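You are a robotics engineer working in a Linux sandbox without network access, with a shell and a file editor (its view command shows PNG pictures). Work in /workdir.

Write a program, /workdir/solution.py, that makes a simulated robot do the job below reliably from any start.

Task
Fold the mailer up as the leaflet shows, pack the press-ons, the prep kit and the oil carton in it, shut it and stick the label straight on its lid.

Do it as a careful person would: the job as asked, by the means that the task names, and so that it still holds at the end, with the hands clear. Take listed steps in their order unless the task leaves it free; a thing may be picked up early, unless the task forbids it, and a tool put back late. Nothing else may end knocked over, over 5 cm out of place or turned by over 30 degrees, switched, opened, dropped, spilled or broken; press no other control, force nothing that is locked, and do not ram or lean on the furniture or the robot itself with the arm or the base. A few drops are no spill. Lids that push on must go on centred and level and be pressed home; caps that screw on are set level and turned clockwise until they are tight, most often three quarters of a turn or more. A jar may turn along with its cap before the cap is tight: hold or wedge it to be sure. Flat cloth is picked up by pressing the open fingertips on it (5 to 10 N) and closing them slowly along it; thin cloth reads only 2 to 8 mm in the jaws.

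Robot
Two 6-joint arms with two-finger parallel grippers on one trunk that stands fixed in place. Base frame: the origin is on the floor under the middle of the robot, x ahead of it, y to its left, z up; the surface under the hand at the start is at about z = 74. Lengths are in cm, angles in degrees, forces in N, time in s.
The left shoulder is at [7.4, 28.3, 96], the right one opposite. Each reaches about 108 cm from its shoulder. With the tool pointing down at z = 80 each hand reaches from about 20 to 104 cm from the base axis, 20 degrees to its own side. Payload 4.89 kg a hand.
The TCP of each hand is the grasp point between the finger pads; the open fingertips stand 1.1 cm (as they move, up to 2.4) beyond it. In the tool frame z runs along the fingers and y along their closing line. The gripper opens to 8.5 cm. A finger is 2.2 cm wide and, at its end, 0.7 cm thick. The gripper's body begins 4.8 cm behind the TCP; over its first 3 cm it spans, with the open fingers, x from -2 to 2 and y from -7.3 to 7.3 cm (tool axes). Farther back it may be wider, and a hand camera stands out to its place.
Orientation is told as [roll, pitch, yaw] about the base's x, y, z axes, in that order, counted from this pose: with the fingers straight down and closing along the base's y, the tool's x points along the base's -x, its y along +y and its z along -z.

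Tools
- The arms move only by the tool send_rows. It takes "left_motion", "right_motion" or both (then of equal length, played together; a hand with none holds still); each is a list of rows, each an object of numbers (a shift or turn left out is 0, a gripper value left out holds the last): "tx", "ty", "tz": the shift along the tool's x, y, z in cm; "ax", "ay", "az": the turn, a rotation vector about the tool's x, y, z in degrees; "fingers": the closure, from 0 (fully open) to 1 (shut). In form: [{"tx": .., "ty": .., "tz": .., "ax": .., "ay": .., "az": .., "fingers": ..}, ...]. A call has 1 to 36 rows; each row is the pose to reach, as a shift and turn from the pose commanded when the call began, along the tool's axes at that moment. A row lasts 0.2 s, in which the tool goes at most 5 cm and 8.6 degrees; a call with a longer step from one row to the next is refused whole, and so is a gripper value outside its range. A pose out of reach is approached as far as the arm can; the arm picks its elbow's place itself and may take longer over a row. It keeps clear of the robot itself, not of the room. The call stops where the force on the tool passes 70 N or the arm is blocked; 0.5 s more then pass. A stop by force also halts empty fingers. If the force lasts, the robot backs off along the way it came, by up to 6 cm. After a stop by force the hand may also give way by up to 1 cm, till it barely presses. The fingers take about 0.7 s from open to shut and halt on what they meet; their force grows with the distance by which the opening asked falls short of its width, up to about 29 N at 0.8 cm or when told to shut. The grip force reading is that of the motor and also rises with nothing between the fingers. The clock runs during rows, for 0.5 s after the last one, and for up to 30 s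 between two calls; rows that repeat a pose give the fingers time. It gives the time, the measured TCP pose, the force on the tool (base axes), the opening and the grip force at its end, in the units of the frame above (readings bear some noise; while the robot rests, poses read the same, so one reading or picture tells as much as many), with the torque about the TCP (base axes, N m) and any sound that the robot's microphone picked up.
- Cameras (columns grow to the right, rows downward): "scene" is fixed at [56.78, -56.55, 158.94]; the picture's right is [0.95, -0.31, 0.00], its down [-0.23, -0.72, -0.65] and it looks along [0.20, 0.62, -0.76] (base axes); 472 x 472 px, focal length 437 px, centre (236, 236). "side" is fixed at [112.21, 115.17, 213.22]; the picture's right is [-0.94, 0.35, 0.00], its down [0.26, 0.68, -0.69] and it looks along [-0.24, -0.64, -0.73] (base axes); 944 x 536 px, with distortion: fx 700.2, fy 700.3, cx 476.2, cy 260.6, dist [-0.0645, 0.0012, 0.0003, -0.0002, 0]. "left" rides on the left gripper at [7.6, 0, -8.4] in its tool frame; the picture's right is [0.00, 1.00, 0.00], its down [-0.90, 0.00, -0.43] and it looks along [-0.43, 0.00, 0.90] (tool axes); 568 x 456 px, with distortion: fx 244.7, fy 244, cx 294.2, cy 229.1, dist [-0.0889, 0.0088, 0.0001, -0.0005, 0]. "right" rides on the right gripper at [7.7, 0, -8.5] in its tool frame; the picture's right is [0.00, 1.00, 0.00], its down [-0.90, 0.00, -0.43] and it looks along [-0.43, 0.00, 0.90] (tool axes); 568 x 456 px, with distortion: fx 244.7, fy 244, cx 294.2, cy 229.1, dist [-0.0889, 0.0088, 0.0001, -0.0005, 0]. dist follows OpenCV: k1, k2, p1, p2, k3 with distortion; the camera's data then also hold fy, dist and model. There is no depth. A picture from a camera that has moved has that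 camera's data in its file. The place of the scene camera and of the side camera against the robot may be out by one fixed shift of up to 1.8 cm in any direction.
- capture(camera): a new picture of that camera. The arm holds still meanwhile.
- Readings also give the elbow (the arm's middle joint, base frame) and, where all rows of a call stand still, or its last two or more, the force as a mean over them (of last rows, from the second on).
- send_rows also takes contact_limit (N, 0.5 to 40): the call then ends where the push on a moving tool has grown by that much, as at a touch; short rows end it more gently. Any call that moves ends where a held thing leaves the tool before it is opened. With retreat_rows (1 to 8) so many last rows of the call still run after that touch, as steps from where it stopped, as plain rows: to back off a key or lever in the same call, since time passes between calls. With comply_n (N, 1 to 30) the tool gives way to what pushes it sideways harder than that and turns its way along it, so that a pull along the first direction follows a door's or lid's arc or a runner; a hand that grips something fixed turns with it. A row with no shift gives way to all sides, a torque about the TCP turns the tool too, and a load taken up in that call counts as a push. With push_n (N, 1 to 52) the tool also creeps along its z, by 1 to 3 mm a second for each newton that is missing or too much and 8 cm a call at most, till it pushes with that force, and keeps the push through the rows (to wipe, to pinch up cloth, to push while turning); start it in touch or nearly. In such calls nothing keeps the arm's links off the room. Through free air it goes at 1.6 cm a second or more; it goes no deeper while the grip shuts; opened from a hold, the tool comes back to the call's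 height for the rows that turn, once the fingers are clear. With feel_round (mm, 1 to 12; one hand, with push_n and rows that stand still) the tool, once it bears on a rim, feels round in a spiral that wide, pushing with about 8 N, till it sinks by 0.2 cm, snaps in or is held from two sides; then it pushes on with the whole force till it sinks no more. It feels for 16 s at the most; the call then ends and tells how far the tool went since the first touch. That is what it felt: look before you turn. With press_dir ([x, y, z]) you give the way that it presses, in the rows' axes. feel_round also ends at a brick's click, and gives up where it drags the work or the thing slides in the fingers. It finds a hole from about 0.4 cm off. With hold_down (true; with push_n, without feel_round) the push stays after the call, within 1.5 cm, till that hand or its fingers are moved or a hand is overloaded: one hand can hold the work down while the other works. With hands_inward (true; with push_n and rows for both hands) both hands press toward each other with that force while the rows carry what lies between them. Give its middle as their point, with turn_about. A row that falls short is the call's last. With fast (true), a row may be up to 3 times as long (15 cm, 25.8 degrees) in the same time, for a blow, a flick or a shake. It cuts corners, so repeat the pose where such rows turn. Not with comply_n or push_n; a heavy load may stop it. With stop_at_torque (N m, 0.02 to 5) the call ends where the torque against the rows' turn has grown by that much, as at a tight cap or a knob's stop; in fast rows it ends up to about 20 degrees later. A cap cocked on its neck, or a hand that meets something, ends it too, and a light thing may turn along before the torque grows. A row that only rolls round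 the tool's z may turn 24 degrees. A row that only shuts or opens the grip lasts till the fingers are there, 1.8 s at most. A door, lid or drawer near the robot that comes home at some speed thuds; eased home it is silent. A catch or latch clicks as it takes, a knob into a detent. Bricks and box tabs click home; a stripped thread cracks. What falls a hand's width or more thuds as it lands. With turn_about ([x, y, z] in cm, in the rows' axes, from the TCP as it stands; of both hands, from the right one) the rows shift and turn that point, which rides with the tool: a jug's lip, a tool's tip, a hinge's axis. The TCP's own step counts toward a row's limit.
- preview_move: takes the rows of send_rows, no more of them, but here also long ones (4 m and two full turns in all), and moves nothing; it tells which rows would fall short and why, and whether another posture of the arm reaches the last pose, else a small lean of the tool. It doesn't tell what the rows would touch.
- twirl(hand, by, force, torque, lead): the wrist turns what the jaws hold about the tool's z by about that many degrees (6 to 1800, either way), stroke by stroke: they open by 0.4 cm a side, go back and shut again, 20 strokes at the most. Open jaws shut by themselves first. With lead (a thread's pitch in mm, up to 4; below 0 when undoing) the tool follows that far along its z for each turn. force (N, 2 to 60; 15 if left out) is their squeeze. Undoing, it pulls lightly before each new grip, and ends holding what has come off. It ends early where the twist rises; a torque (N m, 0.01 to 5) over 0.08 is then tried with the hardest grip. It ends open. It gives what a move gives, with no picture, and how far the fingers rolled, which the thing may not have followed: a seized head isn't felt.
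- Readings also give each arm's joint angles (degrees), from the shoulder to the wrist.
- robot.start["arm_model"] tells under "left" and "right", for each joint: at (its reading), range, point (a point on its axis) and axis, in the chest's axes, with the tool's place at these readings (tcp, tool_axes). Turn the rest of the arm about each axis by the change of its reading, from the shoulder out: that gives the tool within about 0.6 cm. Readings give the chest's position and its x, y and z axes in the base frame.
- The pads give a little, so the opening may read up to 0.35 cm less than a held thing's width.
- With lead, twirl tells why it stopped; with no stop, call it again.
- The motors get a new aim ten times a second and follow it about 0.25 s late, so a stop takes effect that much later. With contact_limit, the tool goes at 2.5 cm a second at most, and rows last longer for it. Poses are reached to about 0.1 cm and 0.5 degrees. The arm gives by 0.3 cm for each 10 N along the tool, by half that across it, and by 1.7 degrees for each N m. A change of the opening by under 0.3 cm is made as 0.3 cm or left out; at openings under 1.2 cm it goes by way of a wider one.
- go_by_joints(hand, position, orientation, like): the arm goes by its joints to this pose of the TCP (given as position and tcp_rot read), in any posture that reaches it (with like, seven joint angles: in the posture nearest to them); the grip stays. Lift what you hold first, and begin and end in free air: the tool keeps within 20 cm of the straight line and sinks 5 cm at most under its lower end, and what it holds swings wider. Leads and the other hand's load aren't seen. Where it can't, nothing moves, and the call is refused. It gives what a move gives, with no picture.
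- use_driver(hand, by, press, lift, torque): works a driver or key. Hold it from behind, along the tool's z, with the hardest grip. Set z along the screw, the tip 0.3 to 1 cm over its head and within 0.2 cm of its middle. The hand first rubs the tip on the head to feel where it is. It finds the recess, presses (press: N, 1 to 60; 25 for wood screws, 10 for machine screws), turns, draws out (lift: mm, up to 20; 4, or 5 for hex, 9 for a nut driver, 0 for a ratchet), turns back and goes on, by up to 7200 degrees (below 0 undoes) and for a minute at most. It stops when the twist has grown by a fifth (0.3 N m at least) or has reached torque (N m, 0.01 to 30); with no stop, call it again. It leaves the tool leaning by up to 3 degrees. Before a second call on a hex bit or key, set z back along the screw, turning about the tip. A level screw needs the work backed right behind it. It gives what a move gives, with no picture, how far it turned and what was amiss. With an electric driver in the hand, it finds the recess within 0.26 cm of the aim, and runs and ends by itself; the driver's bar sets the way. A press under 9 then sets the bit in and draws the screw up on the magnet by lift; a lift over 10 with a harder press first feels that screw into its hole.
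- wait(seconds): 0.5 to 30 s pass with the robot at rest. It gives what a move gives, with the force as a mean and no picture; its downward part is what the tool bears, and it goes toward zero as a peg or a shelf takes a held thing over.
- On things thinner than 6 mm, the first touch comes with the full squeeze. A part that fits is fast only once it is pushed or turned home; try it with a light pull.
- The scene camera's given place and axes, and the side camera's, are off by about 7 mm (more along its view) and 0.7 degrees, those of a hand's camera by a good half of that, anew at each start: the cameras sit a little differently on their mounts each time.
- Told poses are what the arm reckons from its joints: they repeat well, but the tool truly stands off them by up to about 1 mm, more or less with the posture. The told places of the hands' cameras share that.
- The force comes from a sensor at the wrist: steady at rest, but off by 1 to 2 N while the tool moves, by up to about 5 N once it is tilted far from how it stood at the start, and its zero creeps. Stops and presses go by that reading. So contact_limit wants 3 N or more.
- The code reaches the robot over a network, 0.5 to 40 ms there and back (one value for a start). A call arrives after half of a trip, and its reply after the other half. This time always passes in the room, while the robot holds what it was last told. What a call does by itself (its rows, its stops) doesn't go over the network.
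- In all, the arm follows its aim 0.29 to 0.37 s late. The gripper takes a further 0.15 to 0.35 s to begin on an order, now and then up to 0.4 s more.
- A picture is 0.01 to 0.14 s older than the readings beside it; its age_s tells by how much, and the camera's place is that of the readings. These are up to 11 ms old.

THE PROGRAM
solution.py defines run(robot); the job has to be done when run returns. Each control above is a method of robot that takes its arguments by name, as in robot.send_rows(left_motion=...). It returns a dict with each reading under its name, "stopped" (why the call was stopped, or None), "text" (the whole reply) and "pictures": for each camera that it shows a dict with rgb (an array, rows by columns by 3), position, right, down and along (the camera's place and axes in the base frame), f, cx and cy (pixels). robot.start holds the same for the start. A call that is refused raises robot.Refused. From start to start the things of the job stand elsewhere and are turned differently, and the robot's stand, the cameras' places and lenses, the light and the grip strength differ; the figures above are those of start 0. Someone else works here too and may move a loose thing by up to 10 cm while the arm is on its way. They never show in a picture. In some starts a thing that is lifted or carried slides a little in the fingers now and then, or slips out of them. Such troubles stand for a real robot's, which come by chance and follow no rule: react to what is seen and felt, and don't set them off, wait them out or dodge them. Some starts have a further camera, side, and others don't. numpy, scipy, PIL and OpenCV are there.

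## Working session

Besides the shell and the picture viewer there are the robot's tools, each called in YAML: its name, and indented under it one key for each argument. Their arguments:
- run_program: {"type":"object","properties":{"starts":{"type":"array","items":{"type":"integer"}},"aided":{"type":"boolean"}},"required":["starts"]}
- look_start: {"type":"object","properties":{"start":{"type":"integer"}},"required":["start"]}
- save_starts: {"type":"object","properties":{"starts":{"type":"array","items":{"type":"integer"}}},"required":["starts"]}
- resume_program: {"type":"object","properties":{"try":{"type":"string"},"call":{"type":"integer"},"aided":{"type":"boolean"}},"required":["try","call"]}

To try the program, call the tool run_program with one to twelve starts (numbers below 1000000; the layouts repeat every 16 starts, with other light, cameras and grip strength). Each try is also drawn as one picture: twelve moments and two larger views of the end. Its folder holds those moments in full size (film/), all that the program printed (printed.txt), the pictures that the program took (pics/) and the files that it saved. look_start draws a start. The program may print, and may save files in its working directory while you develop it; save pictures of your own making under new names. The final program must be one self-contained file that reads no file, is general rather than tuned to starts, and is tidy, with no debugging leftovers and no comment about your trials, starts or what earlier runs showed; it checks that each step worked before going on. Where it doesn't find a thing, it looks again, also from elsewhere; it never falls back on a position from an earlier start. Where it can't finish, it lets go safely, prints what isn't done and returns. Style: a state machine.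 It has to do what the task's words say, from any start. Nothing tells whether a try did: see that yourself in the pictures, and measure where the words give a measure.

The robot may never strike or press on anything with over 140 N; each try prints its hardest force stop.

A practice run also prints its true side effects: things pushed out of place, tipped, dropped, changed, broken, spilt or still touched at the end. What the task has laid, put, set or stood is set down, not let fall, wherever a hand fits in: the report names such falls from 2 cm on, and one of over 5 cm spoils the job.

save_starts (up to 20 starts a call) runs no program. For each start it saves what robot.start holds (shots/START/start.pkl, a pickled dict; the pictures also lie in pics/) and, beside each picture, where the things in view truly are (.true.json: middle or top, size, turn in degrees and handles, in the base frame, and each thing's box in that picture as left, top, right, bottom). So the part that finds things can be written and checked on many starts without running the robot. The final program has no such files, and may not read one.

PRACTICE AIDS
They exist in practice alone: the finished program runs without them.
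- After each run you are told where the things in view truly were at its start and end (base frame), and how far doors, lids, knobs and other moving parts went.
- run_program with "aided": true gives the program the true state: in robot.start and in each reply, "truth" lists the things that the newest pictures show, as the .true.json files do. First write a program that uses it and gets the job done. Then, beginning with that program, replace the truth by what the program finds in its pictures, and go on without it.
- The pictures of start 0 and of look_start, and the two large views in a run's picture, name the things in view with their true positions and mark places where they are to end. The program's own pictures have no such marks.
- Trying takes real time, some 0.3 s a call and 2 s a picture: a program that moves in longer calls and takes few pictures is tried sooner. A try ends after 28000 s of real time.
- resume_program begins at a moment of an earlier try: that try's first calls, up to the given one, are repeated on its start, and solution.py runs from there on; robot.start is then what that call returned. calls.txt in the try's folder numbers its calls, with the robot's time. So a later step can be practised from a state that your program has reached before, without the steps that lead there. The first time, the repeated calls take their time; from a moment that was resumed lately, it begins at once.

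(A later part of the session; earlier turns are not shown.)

```bash
cd /workdir && cat src/d_pack.py src/e_shut.py src/a_model.py
```

```text
# ---------------------------------------------------------------- packing

# in the mailer's frame: the middle of the underside, the heading of the camera's end, the roll about the long axis
STOWED = {"press-ons": (vec(-3.0, 0.45, BOARD), -90, 10), "prep kit": (vec(3.7, 0.5, BOARD), -90, -8),
          "oil carton": (vec(0.2, -2.0, 2.0), 180, 0)}
GRASP_LEAN = {"press-ons": 15, "prep kit": 15, "oil carton": 0}
# turns of the hand about a thing's long and short axes, by which the arm reaches farther
UPRIGHT = (0, 0)
TILTS = [UPRIGHT] + [(roll, pitch) for roll in (0, -8, 8) for pitch in (-30, -45)]


def good_spheres(name, place):
    length, width, height = GOODS[name]
    points = [(x, y, height - 0.8) for x in np.linspace(0.8 - length / 2, length / 2 - 0.8, 7)
              for y in np.linspace(0.8 - width / 2, width / 2 - 0.8, 3)]
    return np.c_[place.point(points), np.full(len(points), 1.0)]


def grasp(name, tilt=UPRIGHT):
    """Open fingers astride one of the goods, in its own frame, the wrist leaning along it."""
    R, width = rot(tilt[0] * X) @ axes(leaning(GRASP_LEAN[name] + tilt[1], 0), X), GOODS[name][1] + 2.2
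    return Pose([0, 0, 0.35 + 1.1 * abs(R[2, 0]) + width / 2 * abs(R[2, 1])], R, width)


def over_good(tilt=UPRIGHT):
    """The hand's camera over a thing, in the thing's frame."""
    return Pose([-6.0, 0, 13], axes(-Z, X), OPEN).turned(vec(tilt[0], tilt[1] / 2, 0), 0 * Z)


def grasp_room(H, name, place, tilt=UPRIGHT):
    """How much room the left hand has, in its joints and round it, to take a thing at this place."""
    around, poses = H.surroundings("left", without=(name,)), [place.pose(grasp(name, tilt)), place.pose(over_good(tilt))]
    return min(3.0, *(min(reach_margin("left", pose) / 8, gap(spheres("left", pose), around)) for pose in poses))


def handiest(H, name, place):
    """The thing's frame or its half turn, and the tilt, with which the hand takes it best."""
    def merit(option):
        frame, tilt = option
        room = grasp_room(H, name, frame, tilt)
        return min(room, 0.6) + 0.1 * room - 0.03 * frame.R[0, 0] - 0.3 * (tilt != UPRIGHT) - 0.2 * (tilt[0] != 0)

    return max(itertools.product([place, place.shifted(0, 0, 180)], TILTS), key=merit)


def pick(H, name, place, tilt):
    pose, width = place.pose(grasp(name, tilt)), GOODS[name][1]
    H.glide("left", pose.moved(2.2 * Z), step=3.0)
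    if H.touch("left", pose, 6.0, 0.5):
        if H.aim["left"].tip[2] > pose.tip[2] + 0.6:
            raise Failure(f"the fingers came down on something beside the {name}")
        H.lift("left", 0.25)
    if abs(H.grip("left", width - 1.0) - width + 0.1) > 0.45:
        raise Failure(f"the fingers missed the {name}")
    held = good_spheres(name, place)
    H.load["left"] = np.c_[(held[:, :3] - pose.tip) @ pose.R, held[:, 3]]
    H.obstacles[name] = held[:0]
    H.lift("left", 2.5)


def set_down(H, name, pose, above, nudge=None):
    """Lowers the held thing from this height till it rests, nudges it and lets go. Fails if it catches on the way."""
    pose = pose.opened(H.aim["left"].width)
    H.travel("left", pose.moved(above * Z), 2.5)
    if not H.touch("left", pose.moved(1.0 * Z), 4.0, 0.5):
        H.touch("left", pose.moved(-1.0 * Z), 3.5, 0.15)
    say(H, f'down {H.aim["left"].tip[2] - pose.tip[2]:.2f}', None, 'l', 'none')  #D
    if H.aim["left"].tip[2] > pose.tip[2] + 2.1:
        H.lift("left", 3)
        raise Failure(f"the {name} caught on something on the way down")
    H.load["left"] = None
    if nudge is not None:
        H.move("left", [H.aim["left"].moved(0.2 * Z), H.aim["left"].moved(0.2 * Z + nudge)], step=0.2)
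    H.grip("left", GOODS[name][1] + 0.7)
    H.lift("left", above, 2.0)


def stowed_pose(name):
    """The hand's pose in the mailer's frame when the thing that it holds comes to rest inside."""
    at, towards, roll = STOWED[name]
    turn, held = rot(towards * Z), grasp(name)
    held = Pose(at + turn @ held.tip, turn @ held.R, GOODS[name][1] - 1.0).turned(roll * Y, at)
    return held.moved(GOODS[name][1] / 2 * sin(abs(roll)) * Z)


# ---------------------------------------------------------------- shutting

def lid_point(lid, x, along):
    return wall_point(1, 90, x, WALL) + along * wall_up(1, 90 + lid)


def tuck_point(lid, tuck, x, along):
    return lid_point(lid, x, LID) + along * wall_up(1, 90 + lid + tuck)


def tuck_pinch(hand, lid, tuck):
    """Fingers astride the tuck of the open lid, leaning towards the hand's own side."""
    s, up = SIDE[hand], wall_up(1, 90 + lid + tuck)
    return Pose(tuck_point(lid, tuck, -s * 1.0, 3.0), axes(-cos(35) * up + s * sin(35) * X, s * X), 3.0)


def steady_lid(H, hand, box, lid, tuck):
    """Pinches the tuck and holds the lid upright."""
    take_card(H, hand, box.pose(tuck_pinch(hand, lid, tuck)))
    H.move(hand, box.pose(tuck_pinch(hand, 0, tuck).opened(0)), step=0.6, turn=4)


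def hold_box(H, box):
    """Keeps the right hand pressing on top of the right side wall."""
    rest = box.pose(Pose([8.9, -1.0, 7.5], axes(leaning(66, 15), -Y)))
    H.travel("right", rest.moved(box.R @ vec(3, 0, 1.2)))
    H.move("right", rest.moved(1.0 * Z))
    if not H.touch("right", rest.moved(-0.8 * Z), 5):
        raise Failure("the right hand missed the side wall")
    H.hold_down("right", 20)


def bend_tuck(H, box, lid, tuck):
    def bent(angles):
        return [box.pose(tuck_pinch("left", 0, a).opened(0)) for a in angles]

    steady_lid(H, "left", box, lid, tuck)
    H.move("left", bent(np.linspace(tuck, 82, 15)), step=1.5, turn=6, stay=10)
    H.move("left", bent(np.linspace(76, 46, 6)), step=1.5, turn=6)
    leave_card(H, "left")


def tuck_in(H, box, lid, tuck):
    """Clamps lid and tuck between the open fingers, leads the tuck in behind the front wall and presses the lid home."""
    x = -1.0

    def clamping(lid, tuck, off=0.0):
        upper = lid_point(lid, x, LID - 3.3) + BOARD / 2 * wall_out(1, 90 + lid)
        lower = tuck_point(lid, tuck, x, 3.3) + (BOARD / 2 + off) * wall_out(1, 90 + lid + tuck)
        lean, width = max(lid + tuck / 2 - 90, -10), np.linalg.norm(upper - lower)
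        return box.pose(Pose(lower + width / 2 * vec(0, cos(lean), sin(lean)), axes(leaning(lean, -90), -X), width))

    def pressing(lid):
        lean, width = np.interp(lid, [68, 90], [33, 10]), np.interp(lid, [68, 76], [4.4, 6.5])
        upper = lid_point(lid, x, LID - np.interp(lid, [68, 90], [3.3, 2.0])) + BOARD / 2 * wall_out(1, 90 + lid)
        return box.pose(Pose(upper - width / 2 * vec(0, cos(lean), sin(lean)), axes(leaning(lean, -90), -X), width))

    stages = [(0, 70), (12, 82), (26, 92), (36, 108), (46, 119), (56, 119), (62, 116), (68, 110)]
    stages = [(lid, tuck)] + [stage for stage in stages if stage[0] > lid - 8 and stage[1] > tuck]
    H.travel("left", clamping(lid, tuck, 2.5), 28)
    way = [clamping(*angles) for a, b in zip(stages, stages[1:]) for angles in np.linspace(a, b, 5)[1:]]
    H.move("left", way, step=0.6, turn=5)
    say(H, 'clamped', box, 'l', 'lid tf llw rlw')  #D
    H.move("left", [pressing(a) for a in (70, 73, 76, 80, 84, 87)], step=0.4, turn=4)
    H.push("left", -Z, 10, stay=25)
    say(H, 'pressed', box, 'l', 'lid tf llw rlw')  #D
    down = H.pose("left").tip[2] < pressing(90).tip[2]
    H.lift("left", 5, 0.7)
    if not down:
        raise Failure("the lid doesn't go all the way down")


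# ---------------------------------------------------------------- labelling

LID_TOP = 6.72
LABEL_PLACE = vec(2.5, 0, LID_TOP)
LABEL_HOLD = axes(leaning(55, -90), X)
LABEL_FREE, LABEL_SLOPE = 6.85, 40.0


def feeder_spheres(label):
    body = [(x, y + FEEDER_BEHIND, z, 2.3) for x in (-2.8, 0, 2.8) for y in (-3, 0, 3) for z in (0.3, 2.6)]
    body = vec(*body, *((x, y, LABEL_Z - 0.8, 1.4) for x in (-2, 0, 2) for y in (-3, -1, 1, 3, 5)))
    return label.spheres(body)


def over_label(label):
    return label.pose(Pose([0, -6, 15], axes(leaning(35, -90), X), OPEN))


def peel_label(H, label):
    """Pinches the label's free end, as flatly as the arm can, and lifts it off the feeder."""
    def at(y, z, width):
        return label.pose(Pose([0, y, z], axes(leaning(lean, -90), X), width))

    for lean in (55, 50, 45, 40, 35):
        if reach_margin("right", at(-7, LABEL_Z, 3.0)) > -0.5:
            break
    H.glide("right", at(-7.5, LABEL_Z + 2, 3.0), at(-7, LABEL_Z, 3.0), step=2.5)
    if H.touch("right", at(-2.6, LABEL_Z, 3.0), 5.0, 0.5):
        raise Failure("the fingers ran into the feeder")
    H.move("right", [at(-2.6, LABEL_Z + 0.2, 2.0), at(-2.6, LABEL_Z + 0.5, 1.0), at(-2.6, LABEL_Z + 0.8, 0)], stay=5)
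    say(H, 'pinched', label, 'r', 'none')  #D
    H.move("right", at(-2.6, LABEL_Z + 7.5, 0), step=0.6)
    H.load["right"] = vec(*([x, 0, z, 1.5] for x in (-2, 2) for z in (1.5, 3.5, 5.5)))


def held_label(hand, values):
    """The part of the label that stands out of the fingers: shifted across and along, skewed, and sloping."""
    across, along, skew, slope = values
    outline = vec(*((x, 0, z) for x, z in oblong(-LABEL[0] / 2, LABEL[0] / 2, 0.3 - along, LABEL_FREE)))
    outline = (outline @ rot(skew * Y).T + [across, 0, along]) @ rot((35 - slope) * X).T
    return [hand.tip + outline @ hand.R.T]


def find_held_label(views, hand):
    """How the label lies in the fingers: shifted across and along, and skewed; or None."""
    covers = overlap(views, "white", "pink")
    values, _ = climb(lambda v: covers(held_label(hand, v)), [0, 0, 0, LABEL_SLOPE], [0.6, 0.6, 6, 0], 2)
    values, quality = fit(views, lambda v, eye: held_label(hand, v), "white", values, vec(0.5, 0.5, 6, 3), (8, 4, 2))
    LAST['quality'], LAST['values'] = quality, values  #D
    return values[:3] if quality > 0.4 else None


def laying(box, slope, held=(0, 0, 0), lift=0.0):
    """The hand's pose with the label's far edge at its place on the lid and the label rising from there."""
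    across, along, skew = held
    grip = LABEL_PLACE + vec(0, LABEL[1] / 2 + 0.15, lift) + LABEL_FREE * vec(0, -cos(slope), sin(slope))
    R = LABEL_HOLD @ rot(-skew * Y)
    return box.pose(Pose(grip - R @ vec(across, 0, along), R))


def dabbing(box, y):
    R = axes(leaning(40, 180), Z)
    return box.pose(Pose(LABEL_PLACE + vec(0.84, y, 0.73), R))


def stick_label(H, box, held):
    """Lays the label down from its far edge on, holds it there, lets go of it and presses it on all along."""
    H.move("right", [laying(box, LABEL_SLOPE, held, 1.4)] + [laying(box, a, held) for a in (40, 30, 18, 8)], step=0.3)
    H.load["right"] = None
    come_down(H, "left", dabbing(box, 2.8))
    H.hold_down("left", 8)
    hold = H.aim["right"]
    up = hold.R[:, 1] * np.sign(hold.R[2, 1])
    H.move("right", [Pose(hold.tip + width / 2 * up, hold.R, width) for width in (0.7, 1.4, 2.0)], stay=4)
    H.move("right", H.aim["right"].moved(-5 * box.R[:, 1]), step=0.25)
    H.withdraw("right", 8)
    for y in (1.3, -0.2, -1.7, -3.4, 3.6):
        H.move("left", [H.aim["left"].moved(2 * Z), dabbing(box, y).moved(1.7 * Z), dabbing(box, y).moved(0.6 * Z)], step=1.0)
        H.touch("left", dabbing(box, y).moved(-0.8 * Z))
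        H.push("left", -Z, 8, stay=3)
    H.lift("left", 3)
    H.withdraw("left", 8)


# ---------------------------------------------------------------- the mailer's shape
# Its frame: x to the right, y to the back, the origin under the middle of its floor.

BOARD = 0.3
FLOOR_X, FLOOR_Y = 9.33, 5.87
WALL, LID, TUCK = 6.5, 11.47, 5.95
EAR_X, WING_X = 9.0, 8.2
LID_Y = FLOOR_Y + WALL
TUCK_Y = LID_Y + LID


def oblong(x0, x1, y0, y1):
    return [(x0, y0), (x1, y0), (x1, y1), (x0, y1)]


def cut_blank():
    """Each panel's parent, a point on its crease, the way it reaches from there, and its flat outline."""
    tuck = [(7.7, TUCK_Y), (7.7, 27.7), (7.1, 29.1), (5.6, TUCK_Y + TUCK)]
    blank = {"floor": (None, (0, 0), Y, oblong(-FLOOR_X, FLOOR_X, -FLOOR_Y, FLOOR_Y)),
             "front": ("floor", (0, -FLOOR_Y), -Y, oblong(-EAR_X, EAR_X, -LID_Y, -FLOOR_Y)),
             "back": ("floor", (0, FLOOR_Y), Y, oblong(-EAR_X, EAR_X, FLOOR_Y, LID_Y)),
             "lid": ("back", (0, LID_Y), Y, oblong(-WING_X, WING_X, LID_Y, TUCK_Y)),
             "tuck": ("lid", (0, TUCK_Y), Y, tuck + [(-x, y) for x, y in tuck[::-1]])}
    ear = [(EAR_X, 6.15), (14.1, 6.15), (14.5, 6.5), (14.5, 10.55), (12, 11.95), (EAR_X, 12.15)]
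    wing = [(WING_X, 12.65), (9.5, 13.05), (11, 14), (12.5, 15.7), (13.75, 17.7), (13.75, 21.3), (WING_X, 23.3)]
    for side, s in (("left", -1), ("right", 1)):
        parts = {"front ear": ("front", EAR_X, [(x, -y) for x, y in ear]), "back ear": ("back", EAR_X, ear),
                 "wing": ("lid", WING_X, wing), "outer": ("floor", FLOOR_X, oblong(FLOOR_X, 15.84, -6.05, 6.05)),
                 "top": (side + " outer", 15.84, oblong(15.84, 16.51, -5.85, 5.85)),
                 "inner": (side + " top", 16.51, [(16.51, -5.65), (22.85, -5.35), (22.85, 5.35), (16.51, 5.65)])}
        for name, (parent, x, outline) in parts.items():
            blank[f"{side} {name}"] = (parent, (s * x, 0), s * X, [(s * x, y) for x, y in outline])
    return blank


BLANK = cut_blank()
OUTLINES = {name: np.c_[outline, np.full(len(outline), BOARD / 2)] for name, (*_, outline) in BLANK.items()}


def fold(folds):
    """Each panel's turn and shift in the mailer's frame, with the creases at these angles."""
    placed = {}
    for name, (parent, crease, away, _) in BLANK.items():
        R, shift = placed.get(parent, (np.eye(3), np.zeros(3)))
        if folds.get(name):
            turn, at = rot(folds[name] * vec(away[1], -away[0], 0)), vec(*crease, BOARD / 2)
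            R, shift = R @ turn, shift + R @ (at - turn @ at)
        placed[name] = R, shift
    return placed


def panels(frame, folds):
    """Each panel's corners in the base frame."""
    return {name: frame.point(OUTLINES[name] @ R.T + shift) for name, (R, shift) in fold(folds).items()}


def cover(corners, spacing=2.0, radius=0.5):
    """Spheres spread over a convex panel."""
    middle, points = corners.mean(0), []
    for a, b in zip(corners, np.roll(corners, -1, 0)):
        rim = np.linspace(a, b, 2 + int(np.linalg.norm(b - a) / spacing))[:-1]
        points += [middle + u * (rim - middle) for u in (1.0, 0.7, 0.35)]
    points = np.vstack(points + [middle])
    return np.c_[points, np.full(len(points), radius)]


def mailer_spheres(frame, folds):
    points = np.vstack([cover(corners) for corners in panels(frame, folds).values()])
    return points[points[:, 2] > TABLE + 1]
```

```bash
cd /workdir && cat src/a_sight.py
```

```text
# ---------------------------------------------------------------- seeing

# colours as the logarithms of red over green and of blue over green
GREY, WOOD, PINK = vec(0.02, -0.10), vec(0.27, -0.42), vec(0.33, 0.02)
CELL = 0.5
GRID = np.stack(np.meshgrid(np.arange(15, 135, CELL), np.arange(-90, 90, CELL), indexing="ij"), -1)


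def ramp(values, low, high):
    return np.clip((values - low) / (high - low), 0, 1).astype(np.float32)


def sample(image, pixels):
    pixels = pixels.astype(np.float32)
    return cv2.remap(image, pixels[..., 0], pixels[..., 1], cv2.INTER_LINEAR)


def sort_colours(rgb, clear):
    """For each kind of surface, how much each pixel looks like it, with the table as the white balance."""
    rgb = cv2.GaussianBlur(rgb.astype(np.float32), (0, 0), 0.7) + 3
    tone, light = np.log(rgb[..., ::2] / rgb[..., 1:2]), rgb.mean(2)
    table = WOOD
    for radius in (0.22, 0.14, 0.1):
        near = clear & (np.linalg.norm(tone - table, axis=2) < radius) & (light > 25)
        table = np.median(tone[near], axis=0) if near.sum() > 3000 else table
    light = light / np.median(light[near] if near.sum() > 3000 else light[clear])
    shares = (tone - table + WOOD - GREY) @ np.linalg.inv([WOOD - GREY, PINK - GREY])
    woody, pinky = shares[..., 0], shares[..., 1]
    yellow = ramp(woody, 1.3, 2.2) * ramp(-pinky, 0.2, 0.7)
    wood = ramp(woody, 0.25, 0.85) * (1 - yellow)
    red = ramp(pinky, 1.7, 2.3) * ramp(light, 0.2, 0.35)
    pink = ramp(pinky, 0.15, 0.8) * (1 - cv2.dilate(red, np.ones((7, 7))))
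    thing = np.clip(1 - wood - pink, 0, 1)
    pink *= ramp(light / (cv2.dilate(light * pink, np.ones((5, 5))) + 1e-3), 0.3, 0.85)  # not the dark cut edges
    plain = thing * (1 - yellow) * (1 - red)
    return {"pink": pink, "wood": wood, "yellow": yellow, "red": red, "thing": thing,
            "white": plain * ramp(light, 0.55, 1.05), "black": plain * (1 - ramp(light, 0.5, 0.8))}


class View:
    """A hand camera's picture, freed from its distortion, with its colours sorted."""

    def __init__(self, hand, picture, mounts):
        self.hand, self.mounts = hand, mounts
        self.told = np.array(picture["position"], float), np.c_[picture["right"], picture["down"], picture["along"]]
        f, (rows, columns) = picture["f"], picture["rgb"].shape[:2]
        lens = vec([f, 0, picture["cx"]], [0, picture.get("fy", f), picture["cy"]], [0, 0, 1])
        self.f, self.centre = f, vec(columns, rows) * 0.6
        ideal = vec([f, 0, self.centre[0]], [0, f, self.centre[1]], [0, 0, 1])
        u, v = cv2.initUndistortRectifyMap(lens, np.array(picture.get("dist", np.zeros(5))), None, ideal,
                                           (int(1.2 * columns), int(0.96 * rows)), cv2.CV_32FC1)
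        fingers = v - lens[1, 2] > 0.09 * f + 0.5 * np.maximum(0, np.abs(u - lens[0, 2]) - 0.37 * f)
        clear = (u > 1) & (u < columns - 2) & (v > 1) & ~fingers
        self.clear = clear.astype(np.float32)
        self.paint = sort_colours(cv2.remap(picture["rgb"], u, v, cv2.INTER_CUBIC), clear)

    def place(self):
        """The camera's true place and axes: as told, corrected by how it sits on its mount."""
        (position, R), mount = self.told, self.mounts[self.hand]
        return position + R @ mount[:3], R @ rot(mount[3:])

    def project(self, points):
        position, R = self.place()
        seen = (points - position) @ R
        return self.centre + self.f * seen[..., :2] / np.maximum(seen[..., 2:], 1.0)

    def silhouette(self, faces, shrink=1):
        mask = np.zeros((self.clear.shape[0] // shrink, self.clear.shape[1] // shrink), np.uint8)
        corners = np.round(16 * ((self.project(np.vstack(faces)) + 0.5) / shrink - 0.5)).astype(np.int32)
        for face in np.split(corners, np.cumsum([len(face) for face in faces])[:-1]):
            cv2.fillPoly(mask, [face], 1, shift=4)
        return mask


def top_view(views, paint, height):
    """How much each cell of a level plane over the table looks like this paint."""
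    points = np.dstack([GRID, np.full(GRID.shape[:2], TABLE + height)])
    total, weights = 0.0, 1e-9
    for view in views:
        pixels, offset = view.project(points), view.place()[0] - points
        weight = sample(view.clear, pixels) * (offset[..., 2] / np.linalg.norm(offset, axis=2)) ** 4
        total, weights = total + weight * sample(view.paint[paint], pixels), weights + weight
    return (total / weights).astype(np.float32)


def match(inside, around, outlines, yaws, allowed=True, rim=1.5):
    """Where a flat shape fits a top view best: `inside` is high on it and `around` low on a rim round it."""
    half = int((np.linalg.norm(np.vstack(outlines), axis=1).max() + rim) / CELL) + 2
    best = -np.inf, None
    for yaw in yaws:
        shape = np.zeros((2 * half + 1, 2 * half + 1), np.uint8)
        for outline in outlines:
            cells = np.asarray(outline) @ rot(yaw * Z)[:2, :2].T / CELL + half
            cv2.fillPoly(shape, [np.round(16 * cells[:, ::-1]).astype(np.int32)], 1, shift=4)
        ring = cv2.dilate(shape, np.ones((3, 3), np.uint8), iterations=int(rim / CELL)) - shape
        score = (cv2.filter2D(inside, -1, shape / shape.sum(), borderType=cv2.BORDER_CONSTANT)
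                 - cv2.filter2D(around, -1, ring / ring.sum(), borderType=cv2.BORDER_CONSTANT))
        cell = np.unravel_index(np.argmax(np.where(allowed, score, -1)), score.shape)
        if score[cell] > best[0]:
            best = float(score[cell]), Frame(*GRID[cell], yaw)
    return best


def overlap(views, paint, other):
    """A function that tells how well faces cover the pixels of `paint` and keep off those of `other`."""
    shrink = 3
    gains = []
    for view in views:
        rows, columns = (n // shrink for n in view.clear.shape)
        gain = view.clear * (1.25 * view.paint[paint] - 0.75 * view.paint[other] - 0.25)
        gains.append(gain[:rows * shrink, :columns * shrink].reshape(rows, shrink, columns, shrink).mean((1, 3)))
    return lambda faces: sum(float((gain * view.silhouette(faces, shrink)).sum()) for view, gain in zip(views, gains))


def climb(score, values, steps, halvings=3):
    """Raises the score by trying steps along each value, then finer ones."""
    values, best = np.array(values, float), score(values)
    for moves in (np.diag(steps) / 2 ** i for i in range(halvings + 1)):
        better = True
        while better:
            better = False
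            for move in np.vstack([moves, -moves]):
                while (tried := score(values + move)) > best:
                    values, best, better = values + move, tried, True
    return values, best


def find_edges(view, faces, paint, reach):
    """Follows the outline of the faces and looks across it for the paint's edge.

    Gives the outline's points as blends of the corners, their outward normals, the pixels where the
    edge was found, and how many points were in view.
    """
    pixels, mask = view.project(np.vstack(faces)), view.silhouette(faces).astype(np.float32)
    ends = np.cumsum([len(face) for face in faces])
    following = np.arange(1, ends[-1] + 1)
    following[ends - 1] = np.r_[0, ends[:-1]]
    along = pixels[following] - pixels
    lengths = np.linalg.norm(along, axis=1)
    counts = np.minimum(lengths // 4, 40).astype(int)
    first = np.repeat(np.arange(len(pixels)), counts)
    share = np.concatenate([(np.arange(n) + 0.5) / max(n, 1) for n in counts])
    blends = np.zeros((len(first), len(pixels)))
    blends[np.arange(len(first)), first], blends[np.arange(len(first)), following[first]] = 1 - share, share
    at, normals = view.project(blends @ np.vstack(faces)), along[first, ::-1] * [1, -1] / lengths[first, None]
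    offsets = np.arange(-reach - 3, reach + 3.1, 0.5)
    if not len(at):
        return blends, normals, at, 0
    sides = sample(mask, at[:, None] + vec(-2.5, 2.5)[:, None] * normals[:, None])
    normals *= np.where(sides[:, 0] > sides[:, 1], 1, -1)[:, None]
    lines = at[:, None] + offsets[:, None] * normals[:, None]
    outer = (np.abs(sides[:, 0] - sides[:, 1]) > 0.9) & (sample(view.clear, lines).min(1) > 0.9)
    kernel = vec(0.5, 1, 1, 1, 1, 0.5, 0, -0.5, -1, -1, -1, -1, -0.5)[None] / 5
    drop = cv2.filter2D(sample(view.paint[paint], lines), -1, kernel, borderType=cv2.BORDER_REPLICATE)
    peak = np.argmax((drop * (1 - 0.4 * np.abs(offsets) / reach))[:, 6:-6], axis=1) + 6
    window = peak[:, None] + np.arange(-4, 5)
    drops = np.take_along_axis(drop, window, 1)
    weights = np.maximum(drops - 0.6 * drops.max(1, keepdims=True), 0) + 1e-9
    found = at + normals * ((weights * offsets[window]).sum(1) / weights.sum(1))[:, None]
    good = outer & (drops.max(1) > 0.35)
    return blends[good], normals[good], found[good], int(outer.sum())


def fit(views, shape, paint, values, spread, reaches=(8, 4, 2)):
    """Lays the outline of shape(values, eye) on the paint's edges in all views.

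    Gives the values and the share of the outline that was found where it should be.
    """
    guess = values = np.array(values, float)
    for reach in reaches:
        edges = [find_edges(view, shape(values, view.place()[0]), paint, reach) for view in views]

        def misses(trial):
            parts = [((view.project(blends @ np.vstack(shape(trial, view.place()[0]))) - found) * normals).sum(1)
                     for view, (blends, normals, found, _) in zip(views, edges)]
            return np.concatenate(parts)

        for _ in range(2):
            miss = misses(values)
            slopes = np.transpose([(misses(values + 0.01 * step) - miss) / 0.01 for step in np.diag(spread)])
            change = np.zeros(len(values))
            for _ in range(5):
                weights = 0.3 / (1 + ((miss + slopes @ change) / (0.25 * reach + 0.2)) ** 2)
                change = -np.linalg.solve(slopes.T * weights @ slopes + np.eye(len(values)),
                                          slopes.T * weights @ miss + (values - guess) / spread)
            values = values + change * spread
    return values, float((np.abs(misses(values)) < 1.5).sum() / max(20, sum(edge[3] for edge in edges)))


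def block(frame, size, height=0.0):
    """The faces of a box whose underside lies at this height."""
    low = frame.point(np.c_[rectangle(size), np.full(4, height)])
    high = low + size[2] * Z
    return [high] + [np.array([low[i - 1], low[i], high[i], high[i - 1]]) for i in range(4)]


def board_faces(frame, folds, eye):
    """The mailer's panels by the faces that they turn to the eye."""
    faces = []
    for name, (R, shift) in fold(folds).items():
        middle, normal = frame.point(OUTLINES[name] @ R.T + shift), frame.R @ R[:, 2]
        faces.append(middle + normal * BOARD / 2 * np.sign((eye - middle[0]) @ normal))
    return faces


# ---------------------------------------------------------------- finding things

GOODS = {"press-ons": (10.0, 5.2, 1.7), "prep kit": (8.5, 3.6, 1.6), "oil carton": (11.5, 2.0, 1.8)}
GOODS_PAINT = {"press-ons": "red", "prep kit": "white", "oil carton": "yellow"}
LABEL, LABEL_Z = (6.0, 8.5, 0.0), 7.5
FEEDER, FEEDER_BEHIND = (9.0, 9.5, 4.5), 2.75
LEAFLET_WIDTH, LEAFLET_TOP = 42.0, vec(0, 13.4, 26.5)


def rectangle(size):
    return oblong(-size[0] / 2, size[0] / 2, -size[1] / 2, size[1] / 2)


def find_table(views):
    """The table's near edge and its right and left ends, or None."""
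    wood, pink = top_view(views, "wood", 0), top_view(views, "pink", 0)
    count, labels, stats, _ = cv2.connectedComponentsWithStats((wood + pink > 0.6).astype(np.uint8))
    if count < 2 or stats[1:, 4].max() * CELL ** 2 < 2500:
        return None
    top = (labels == 1 + np.argmax(stats[1:, 4])) & (wood > 0.6)
    near = np.percentile(GRID[np.argmax(top[:, top.any(0)], axis=0), 0, 0], 25)
    across = GRID[top & (GRID[..., 0] < near + 25)][:, 1]
    return float(near), float(np.percentile(across, 0.2)), float(np.percentile(across, 99.8))


def on_table(table, margin=0.0):
    near, right, left = table
    return (GRID[..., 0] > near + margin) & (GRID[..., 1] > right + margin) & (GRID[..., 1] < left - margin)


def within(frame, radius):
    return np.linalg.norm(GRID - frame.origin[:2], axis=2) < radius


def find_blank(views):
    pink = top_view(views, "pink", BOARD)
    score, frame = match(pink, pink, [outline[:, :2] for outline in OUTLINES.values()], range(0, 360, 6))
    return frame if score > 0.55 else None


def filled(plan, cells):
    """A top view with the gaps closed that print leaves in a paint."""
    return cv2.morphologyEx(plan, cv2.MORPH_CLOSE, cv2.getStructuringElement(cv2.MORPH_ELLIPSE, (cells, cells)))


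def calibrate(views, box, mounts):
    """Finds, from many views of the flat blank, how each camera sits on its mount. Gives the blank's frame, or None."""
    def shape(values, eye):
        mounts["left"], mounts["right"] = values[3:9], values[9:]
        return board_faces(Frame(*values[:3]), {}, eye)

    values, quality = fit(views, shape, "pink", np.r_[box.values, np.zeros(12)], vec(2, 2, 5, *[0.3] * 12), (12, 8, 4, 2, 2))
    shape(values if quality > 0.8 else np.zeros(15), Z)
    return Frame(*values[:3]) if quality > 0.8 else None


def find_mailer(views, box, folds, creases, least=0.55):
    """The mailer's frame near `box` and the angles of the named creases, or None."""
    def shaped(values):
        return Frame(*values[:3]), {**folds, **dict(zip(creases, values[3:]))}

    def score(values):
        return covers(list(panels(*shaped(values)).values())) - 0.3 * np.abs(values[3:] - expected[3:]).sum()

    covers, expected = overlap(views, "pink", "wood"), vec(*box.values, *(folds.get(name, 0) for name in creases))
    values = expected.copy()
    for i in range(3, len(values)):
        values = max([values] + [np.r_[values[:i], angle, values[i + 1:]] for angle in range(0, 100, 15)], key=score)
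    values, _ = climb(score, values, [2, 2, 4] + [10] * len(creases), 2)
    values, quality = fit(views, lambda v, eye: board_faces(*shaped(v), eye), "pink", values,
                          vec(1, 1, 3, *[8] * len(creases)), (8, 4, 2))
    LAST['quality'] = quality  #D
    return (Frame(*values[:3]), dict(zip(creases, values[3:]))) if quality > least else None


def search_mailer(views, folds, creases):
    """The same with no idea of where the mailer stands."""
    covers, pink = overlap(views, "pink", "wood"), cv2.blur(top_view(views, "pink", 3), (25, 25))
    x, y = GRID[np.unravel_index(np.argmax(cv2.blur(pink, (15, 15))), pink.shape)]
    guesses = [climb(lambda v: covers(list(panels(Frame(*v), folds).values())), [x, y, yaw], [6, 6, 12], 2)
               for yaw in range(-180, 180, 45)]
    return find_mailer(views, Frame(*max(guesses, key=lambda guess: guess[1])[0]), folds, creases, 0.45)


def find_ear(views, box, folds, ear):
    """The angle at which the ear's upper cut edge, which is neither pink nor wood, is seen."""
    def edge_seen(angle):
        corners = panels(box, {**folds, ear: angle})[ear]
        points = np.vstack([np.linspace(corners[5], corners[4], 8)[3:], np.linspace(corners[4], corners[3], 8)[1:]])
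        return sum(sample(mark, view.project(points)[None]).sum() for mark, view in zip(marks, views))

    def thin_lines(view):
        other = cv2.blur(np.clip(1 - view.paint["pink"] - view.paint["wood"], 0, 1), (3, 3))
        return cv2.dilate(view.clear * cv2.morphologyEx(other, cv2.MORPH_TOPHAT, np.ones((9, 9))), np.ones((3, 3)))

    marks = [thin_lines(view) for view in views]
    return max(range(-40, 115, 5), key=edge_seen)


def leaflet_face(frame):
    foot = vec([-LEAFLET_WIDTH / 2, 0, 0], [LEAFLET_WIDTH / 2, 0, 0])
    return [frame.point(np.vstack([foot, foot[::-1] + LEAFLET_TOP]))]


def find_leaflet(views, table):
    """A frame in the middle of the leaflet's foot, its y pointing back under the sheet, or None."""
    def score(values):
        x, y, yaw = values
        at_the_back = 35 < x - near < 65 and right + 25 < y < left - 25 and abs(yaw + 90) < 30
        return covers(leaflet_face(Frame(x, y, yaw))) if at_the_back else -np.inf

    (near, right, left), covers = table, overlap(views, "thing", "wood")
    guesses = [climb(score, [near + 50, y, -90], [2, 4, 4], 2) for y in np.linspace(right + 45, left - 45, 3)]
    values, quality = fit(views, lambda v, eye: leaflet_face(Frame(*v)), "thing", max(guesses, key=lambda g: g[1])[0],
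                          vec(2, 2, 5), (12, 6, 3))
    LAST['quality'] = quality  #D
    return Frame(*values) if quality > 0.15 else None


def match_good(views, name, allowed, height=0.0):
    """How well and where one of the goods is seen best, lying at this height."""
    top = height + GOODS[name][2]
    own = ramp(cv2.blur(top_view(views, GOODS_PAINT[name], top), (9, 9)), 0.01, 0.08)
    looks = top_view(views, "thing", top) * (0.3 + 0.7 * own)
    return match(looks, looks, [rectangle(GOODS[name])], range(0, 180, 6), allowed)


def find_good(views, name, allowed):
    """Where one of the goods lies on the table, or None."""
    score, frame = match_good(views, name, allowed)
    if score < 0.45:
        return None
    values, quality = fit(views, lambda v, eye: block(Frame(*v), GOODS[name]), "thing", frame.values,
                          vec(1, 1, 8), (5, 3, 2))
    return Frame(*values) if quality > 0.35 else None


def find_label(views, allowed):
    """The label on its feeder, its y pointing from the free end to the feeder's post, or None."""
    white = filled(top_view(views, "white", LABEL_Z), 3)
    feeder = cv2.blur(top_view(views, "black", FEEDER[2] / 2), (25, 25)) > 0.03
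    score, frame = match(white, white, [rectangle(LABEL)], range(0, 180, 6), allowed & feeder, rim=1.0)
    if score < 0.5:
        return None
    covers = overlap(views, "thing", "wood")
    frame = max(frame, frame.shifted(0, 0, 180), key=lambda label: covers(block(label.shifted(0, FEEDER_BEHIND), FEEDER)))
    return fit_label(views, frame, LABEL_Z)


def fit_label(views, frame, height):
    values, quality = fit(views, lambda v, eye: block(Frame(*v), LABEL, height)[:1], "white", frame.values,
                          vec(1, 1, 8), (6, 3, 2))
    return Frame(*values) if quality > 0.35 else None


def find_stuck_label(views, box, height):
    """The label on the shut lid, or None."""
    white = filled(top_view(views, "white", height), 3)
    score, frame = match(white, white, [rectangle(LABEL)], range(0, 180, 6), within(box, 9), rim=1.0)
    return fit_label(views, frame, height) if score > 0.4 else None
```

```bash
cd /workdir && cat src/a_geom.py; cat dev/aid.py; cat dev/mk.py
```

```text
"""Fold a mailer box, pack it, shut it and label it, with two arms and their cameras."""
import collections
import itertools
import re

import numpy as np
import cv2
from scipy.spatial.distance import cdist
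from scipy.spatial.transform import Rotation

# ---------------------------------------------------------------- geometry

TABLE = 74.0
OPEN = 8.53
SIDE = {"left": 1, "right": -1}
OTHER = {"left": "right", "right": "left"}
X, Y, Z = np.eye(3)
DOWN = np.diag([-1.0, 1.0, -1.0])


def vec(*values):
    return np.array(values, float)


def unit(v):
    return np.asarray(v, float) / np.linalg.norm(v)


def sin(a):
    return np.sin(np.radians(a))


def cos(a):
    return np.cos(np.radians(a))


def wrap(a, period=360.0):
    return (a + period / 2) % period - period / 2


def rot(rotvec):
    """Rotation matrix of a rotation vector in degrees."""
    return cv2.Rodrigues(np.radians(np.asarray(rotvec, float)))[0]


def rotvec(R):
    return np.degrees(Rotation.from_matrix(R).as_rotvec())


def heading(v):
    return float(np.degrees(np.arctan2(v[1], v[0])))


def leaning(lean, towards):
    """The way the fingers point when the wrist leans by `lean` towards the heading `towards`."""
    return -vec(sin(lean) * cos(towards), sin(lean) * sin(towards), cos(lean))


def axes(along, camera):
    """Tool axes with the fingers `along` and the hand camera on the side `camera`."""
    z = unit(along)
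    x = unit(camera - z * (z @ camera))
    return np.c_[x, np.cross(z, x), z]


def tip_length(width):
    """How far the fingertips stand beyond the TCP at this opening."""
    return np.sqrt(5.75 ** 2 - (3.7 - (OPEN - width) / 2) ** 2) - 3.3


class Pose:
    """A hand's pose: the point between its fingertips, its axes and its opening."""

    def __init__(self, tip, R, width=0.0):
        self.tip, self.R, self.width = np.array(tip, float), R, float(width)

    @property
    def tcp(self):
        return self.tip - self.R[:, 2] * tip_length(self.width)

    def moved(self, shift):
        return Pose(self.tip + shift, self.R, self.width)

    def back(self, distance):
        return self.moved(-distance * self.R[:, 2])

    def opened(self, width):
        return Pose(self.tip, self.R, width)

    def turned(self, turn, about):
        Q = rot(turn)
        return Pose(about + Q @ (self.tip - about), Q @ self.R, self.width)

    def reach(self, direction):
        """How far the shut fingertips stand out from their middle in this direction."""
        return 1.1 * abs(self.R[:, 0] @ direction) + 0.75 * abs(self.R[:, 1] @ direction)


class Frame:
    """A place and a turn on the table; z counts from the table top."""

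    def __init__(self, x, y, yaw):
        self.origin, self.yaw, self.R = vec(x, y, TABLE), float(wrap(yaw)), rot(yaw * Z)
        self.values = vec(x, y, self.yaw)

    def shifted(self, x, y, turn=0.0):
        return Frame(*self.point([x, y, 0])[:2], self.yaw + turn)

    def point(self, p):
        return self.origin + np.asarray(p, float) @ self.R.T

    def local(self, p):
        return (np.asarray(p, float) - self.origin) @ self.R

    def spheres(self, local):
        return np.c_[self.point(local[:, :3]), local[:, 3]]

    def pose(self, local):
        return Pose(self.point(local.tip), self.R @ local.R, local.width)


# ---------------------------------------------------------------- arm model

UPPER_ARM, FOREARM, WRIST_OFFSET, WRIST, TOOL = 42.5, 39.2, 13.4, 10.0, 24.2
SHOULDER = {hand: vec(6, 42 * s, 96) for hand, s in SIDE.items()}


def solve_arm(hand, pose):
    """Joint angles and the shoulder, elbow and wrist points for a pose, or None out of reach."""
    s = SIDE[hand]
    base, z = SHOULDER[hand], pose.R[:, 2]
    wrist = pose.tcp - TOOL * z - base
    radius = np.hypot(wrist[0], wrist[1])
    if radius < WRIST_OFFSET + 5:
        return None
    pan = np.arctan2(wrist[1], wrist[0]) + s * np.arcsin(WRIST_OFFSET / radius)
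    ahead = vec(np.cos(pan), np.sin(pan), 0)
    across = s * vec(ahead[1], -ahead[0], 0)
    link = s * np.cross(across, z)
    if np.linalg.norm(link) < 0.2:
        return None
    link = unit(link)
    end = wrist - WRIST * link
    x, y = end @ ahead, end[2]
    bend = (x * x + y * y - UPPER_ARM ** 2 - FOREARM ** 2) / (2 * UPPER_ARM * FOREARM)
    if abs(bend) > 1:
        return None
    q3 = np.arccos(bend)
    q2 = np.arctan2(x, y) - np.arctan2(FOREARM * np.sin(q3), UPPER_ARM + FOREARM * bend)
    q4 = q2 + q3 + np.arctan2(link[2], link @ ahead)
    q6 = -s * np.arctan2(link @ pose.R[:, 1], -link @ pose.R[:, 0])
    joints = np.degrees([-s * pan, q2, q3, q4, np.arccos(z @ across), q6])
    elbow = base + UPPER_ARM * (np.sin(q2) * ahead + np.cos(q2) * Z)
    return joints, (base, elbow, base + end - WRIST_OFFSET * across, base + end, base + wrist)


def reach_margin(hand, pose):
    """Degrees left to the nearest joint limit, the table or the robot's beam; negative where the pose can't be taken."""
    arm = solve_arm(hand, pose)
    if arm is None:
        return -90.0
    q, wrist = arm[0], arm[1][2:]
    over_table = min(z - TABLE - 6.5 for _, _, z in wrist)
    off_beam = min(max(x - 25, z - 90) for x, _, z in wrist)
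    return min(4 * over_table, 4 * off_beam, q[2] - 12, 157 - q[2], q[3] + 60, 265 - q[3], q[4] - 15, 165 - q[4],
               172 - abs(q[5]))


def spheres(hand, pose):
    """Rows of x, y, z, radius that cover a hand and its arm."""
    finger = pose.width / 2
    tool = vec([0, finger + 0.3, 0.6, 1.2], [0, -finger - 0.3, 0.6, 1.2], [0, finger + 1.2, -2.4, 1.8],
               [0, -finger - 1.2, -2.4, 1.8], [0, 4.6, -6.5, 2.3], [0, -4.6, -6.5, 2.3], [0, 0, -7, 3.0],
               [0, 0, -11, 4.2], [-4.2, 0, -9.7, 2.4], [8.4, 0, -9.4, 2.3], [5.3, 0, -11, 1.5], [0, 0, -17, 4.4])
    tool[:, :3] = pose.tcp + tool[:, :3] @ pose.R.T
    arm = solve_arm(hand, pose)
    if arm is None:
        return tool
    _, elbow, first, second, third = arm[1]
    links = [elbow + u * (first - elbow) for u in np.linspace(0, 1, 7)] + [second, third]
    return np.vstack([tool, np.c_[links, np.full(len(links), 6.0)]])


def gap(a, b):
    """The least distance between two sets of spheres."""
    if not len(a) or not len(b):
        return np.inf
    return float((cdist(a[:, :3], b[:, :3]) - a[:, None, 3] - b[None, :, 3]).min())


def blend(a, b, u):
    return Pose(a.tip + u * (b.tip - a.tip), a.R @ rot(u * rotvec(a.R.T @ b.R)), a.width + u * (b.width - a.width))


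def sweep(hand, a, b):
    """Poses along the straight line from a to b, rolling the way round that the wrist's range allows."""
    za, zb = a.R[:, 2], b.R[:, 2]
    cross = np.cross(za, zb)
    swing = np.degrees(np.arctan2(np.linalg.norm(cross), za @ zb)) * cross / max(np.linalg.norm(cross), 1e-9)
    short = rotvec((rot(swing) @ a.R).T @ b.R)[2]
    ways = []
    for roll in (short, short - 360 * np.sign(short)):
        n = 1 + int(max(np.linalg.norm(b.tip - a.tip) / 4.2, np.hypot(np.linalg.norm(swing), roll) / 7.8))
        way = [Pose(a.tip + u * (b.tip - a.tip), rot(u * swing) @ a.R @ rot(u * roll * Z),
                    a.width + u * (b.width - a.width)) for u in np.arange(1, n + 1) / n]
        rolls = [arm[0][5] for arm in (solve_arm(hand, p) for p in [a] + way) if arm]
        if len(rolls) < 2 or np.abs(np.diff(rolls)).max() < 180:
            return way
        ways.append(way)
    return ways[0]


import pickle, base64, zlib
TRUTH, LAST, NCALL, RAW, DUMPS = {}, {}, [0], [], [0]
STRICT, UNTIL, SAVED = True, None, None
def _note(o):
    t = o.get('truth')
    if t:
        t = t['things'] if isinstance(t, dict) else t
        for x in TRUTH.values(): x['fresh'] = False
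        for x in t: TRUTH[x['name']] = dict(x, fresh=True)
class Counted:
    def __init__(s, robot): s.r = robot; s.start = robot.start; s.Refused = robot.Refused; _note(robot.start)
    def __getattr__(s, name):
        def call(**k):
            o = getattr(s.r, name)(**k); NCALL[0] += 1; _note(o)
            st = o.get('stopped')
            if st and not ('changed by' in st and 'contact_limit' in k) and 'left the tool' not in st: print('   STOP', NCALL[0], st[8:200])
            m = re.search(r"heard:[^.\n]*", o.get('text', ''))
            if m: print('   SOUND', NCALL[0], m.group(0))
            if name == 'capture': RAW.append((k['camera'], o['pictures'][k['camera']])); del RAW[:-14]
            return o
        return call
def short(n):
    n = n.split()[1:]
    return n[0] if len(n) == 1 else ''.join(w[0] for w in n)
KEY = {'front': 'fw', 'back': 'bw', 'lid': 'lid', 'tuck': 'tf', **{f'{s} {p}': s[0] + k for s in SIDE for p, k in (('front ear', 'fe'), ('back ear', 'be'), ('wing', 'lw'), ('outer', 'ow'), ('top', 'wt'), ('inner', 'iw'))}}
def ang(n): return next((x['now'] for x in TRUTH.values() if 'now' in x and short(x['name']) == n), np.nan)
def say(H, tag, M=None, hands='', only=None):
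    out = f" [{tag}] c{NCALL[0]} "
    for h in [h for h in SIDE if h[0] in hands]:
        tip, F = H.pose(h).tip, np.array(H.state[h + '_ft_force'], float)
        if M: tip, F = M.local(tip), F @ M.R
        out += f"{h[0].upper()}{np.round(tip, 1).tolist()} F{np.round(F).astype(int).tolist()} w{H.width(h):.2f} ".replace(', ', ',')
    m = TRUTH.get('mailer')
    if m and M and m['fresh']: out += f"off{np.round(M.local(m['centre'])[:2], 1).tolist()}{wrap(m['yaw'] - M.yaw):.0f} ".replace(', ', ',')
    a = [f"{short(x['name'])}={x['now']:.0f}" for x in TRUTH.values() if 'now' in x and x['fresh'] and (short(x['name']) in only.split() if only else abs(x['now']) > 3 and abs(x['now'] - 90) > 3)]
    print(out + ' '.join(sorted(a)))
def snap(H, *cams):
    for c in cams: H.robot.capture(camera=c)
def err(F, name, per=360):
    t = TRUTH.get(name)
    if not t or F is None: return '?'
    return f"({F.origin[0] - t['centre'][0]:.2f},{F.origin[1] - t['centre'][1]:.2f},{wrap(F.yaw - t['yaw'], per):.1f}{'' if t['fresh'] else ' old'})"
def dump(job, kind, n, **more):
    DUMPS[0] += 1
    pickle.dump(dict(raw=RAW[-n:], mounts=job.mounts, box=job.box and job.box.values, folds=dict(job.folds), truth=TRUTH, **more), open(f'{kind}{NCALL[0]:03d}.pkl', 'wb'))
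def seen(job, views, creases):
    print(f" look c{NCALL[0]} {np.round(job.box.values, 1)} err{err(job.box, 'mailer')} q{LAST['quality']:.2f}", *[f"{c}={job.folds[c]:.0f}/{ang(KEY[c]):.0f}" for c in creases])
    dump(job, 'look', len(views), creases=creases)
def seen_all(job, views):
    print(' table', np.round(job.table), 'bench', job.bench.values, 'box', np.round(job.box.values), err(job.box, 'mailer'), *[err(p, n, 180) for n, p in job.goods.items()], err(job.label, 'label'), 'leaflet', np.round(job.leaflet.values))
    dump(job, 'all', len(views))
def seen_good(job, name):
    t = TRUTH.get(name)
    if name in job.packed and t: print(f"  {name} lies", np.round(job.box.local(t['centre']), 1), round(wrap(t['yaw'] - job.box.yaw)), t['tilt'], t['foot_top_z'])
    else: print(f"  {name} c{NCALL[0]}", np.round(job.goods[name].values), err(job.goods[name], name, 180)); dump(job, 'good', 1, name=name)
def seen_held(job, name):
    job.view('right'); t = TRUTH.get(name)
    if t: print(f"  {name} held", np.round(job.box.local(t['centre']), 1), round(wrap(t['yaw'] - job.box.yaw)), t['tilt'])
    p = job.hands.pose('left'); dump(job, 'held', 1, name=name, hand=(p.tip, p.R, p.width))
def seen_label(job, views=None, held=None):
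    t = TRUTH.get('label')
    print('  label', err(job.label, 'label'), t and (np.round(job.box.local(t['centre']), 2), round(wrap(t['yaw'] - job.box.yaw)), t['tilt'], t['foot_top_z']), views and (np.round(LAST['values'], 2), LAST['quality']))
    p = job.hands.pose('right'); dump(job, 'label', 1, hand=(p.tip, p.R, p.width))
def freeze(o):
    if isinstance(o, Frame): return ('Frame', o.values)
    if isinstance(o, Pose): return ('Pose', o.tip, o.R, o.width)
    return {k: freeze(v) for k, v in o.items()} if isinstance(o, dict) else o
def thaw(o):
    if isinstance(o, tuple) and o and isinstance(o[0], str): return Frame(*o[1]) if o[0] == 'Frame' else Pose(*o[1:]) if o[0] == 'Pose' else o
    return {k: thaw(v) for k, v in o.items()} if isinstance(o, dict) else o
def checkpoint(job, state, unsure):
    H = job.hands
    print(f"== {state} c{NCALL[0]} t={H.state['clock']:.0f}")
    pickle.dump((state, unsure, NCALL[0], freeze({k: v for k, v in job.__dict__.items() if k != 'hands'}), freeze({k: v for k, v in H.__dict__.items() if k not in ('robot', 'state')})), open(f'cp{NCALL[0]:03d}.pkl', 'wb'))
    return state != UNTIL
def restore(job, state, unsure):
    job.hands.robot = Counted(job.hands.robot)
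    if SAVED:
        state, unsure, NCALL[0], a, b = pickle.loads(zlib.decompress(base64.b64decode(SAVED)))
        job.__dict__.update(thaw(a)); job.hands.__dict__.update(thaw(b))
    return job, state, unsure
import builtins
LOG = []
def print(*a, end='\n'):
    t = ' '.join(map(str, a)) + end
    with open('log.txt', 'a') as f: f.write(t)
    if not t.startswith((' ', '==')): builtins.print(f'c{NCALL[0]}', t[:260], end='' if len(t) <= 260 else '\n')

import sys
_move_both = Hands.move_both
def _watched(H, ways, *a, **k):
    f, names = sys._getframe(1), []
    while f and len(names) < 2:
        if f.f_code.co_name not in ('move', 'glide', 'grip', 'touch', 'push', 'hold_down', 'withdraw', 'lift', 'pin', 'come_down', 'move_both', '_watched'): names.append(f.f_code.co_name)
        f = f.f_back
    for h, w in ways.items():
        w = [w] if isinstance(w, Pose) else list(w)
        S = [spheres(h, p) for p in w]
        g = {n: min(gap(s, b) for s in S) for n, b in H.obstacles.items() if n != 'mailer'}
        if 'peel_label' in names: g.pop('feeder')
        if h == 'left' and ({'pick', 'set_down', 'fetch'} & set(names)): g = {n: v for n, v in g.items() if n not in GOODS}
        g['table'] = min(min((s[12:, 2] - 6 - TABLE).min() if len(s) > 12 else 9, (s[4:12, 2] - s[4:12, 3] - TABLE).min() + 1) for s in S if True) if 'raise_front_wall' not in names else 9
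        g['reach'] = min(reach_margin(h, p) for p in w) / 3
        g['other'] = min(gap(s, spheres(OTHER[h], H.aim[OTHER[h]])) for s in S) + 1 if len(ways) == 1 else 9
        low = {n: round(float(v), 1) for n, v in g.items() if v < (0.5 if n == 'table' else 1.0)}
        if low: print(f'   CLOSE c{NCALL[0]} {h} {"<".join(names)} {low}')
    return _move_both(H, ways, *a, **k)
Hands.move_both = _watched
#!/usr/bin/env python3
"""mk.py final | mk.py [from=runs/X/cpNNN.pkl] [until=state] [strict=0] [extra=file]"""
import sys,base64,zlib,py_compile,os
os.chdir('/workdir')
src=''.join(open(f'src/{n}.py').read() for n in 'a_geom a_model a_sight b_hands c_fold d_pack e_shut f_job'.split())
if sys.argv[1:]==['final']:
    src=''.join(l for l in src.splitlines(True) if not l.rstrip().endswith('#D'))
else:
    o=dict(a.split('=',1) for a in sys.argv[1:]); src+=open('dev/aid.py').read()
    if 'from' in o: src+=f"SAVED={base64.b64encode(zlib.compress(open(o['from'],'rb').read()))!r}\n"
    src+=f"UNTIL={o.get('until')!r}\nSTRICT={o.get('strict','1')=='1'}\n"
    if 'extra' in o: src+=open(o['extra']).read()
open('solution.py','w').write(src); py_compile.compile('solution.py',doraise=True)
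```

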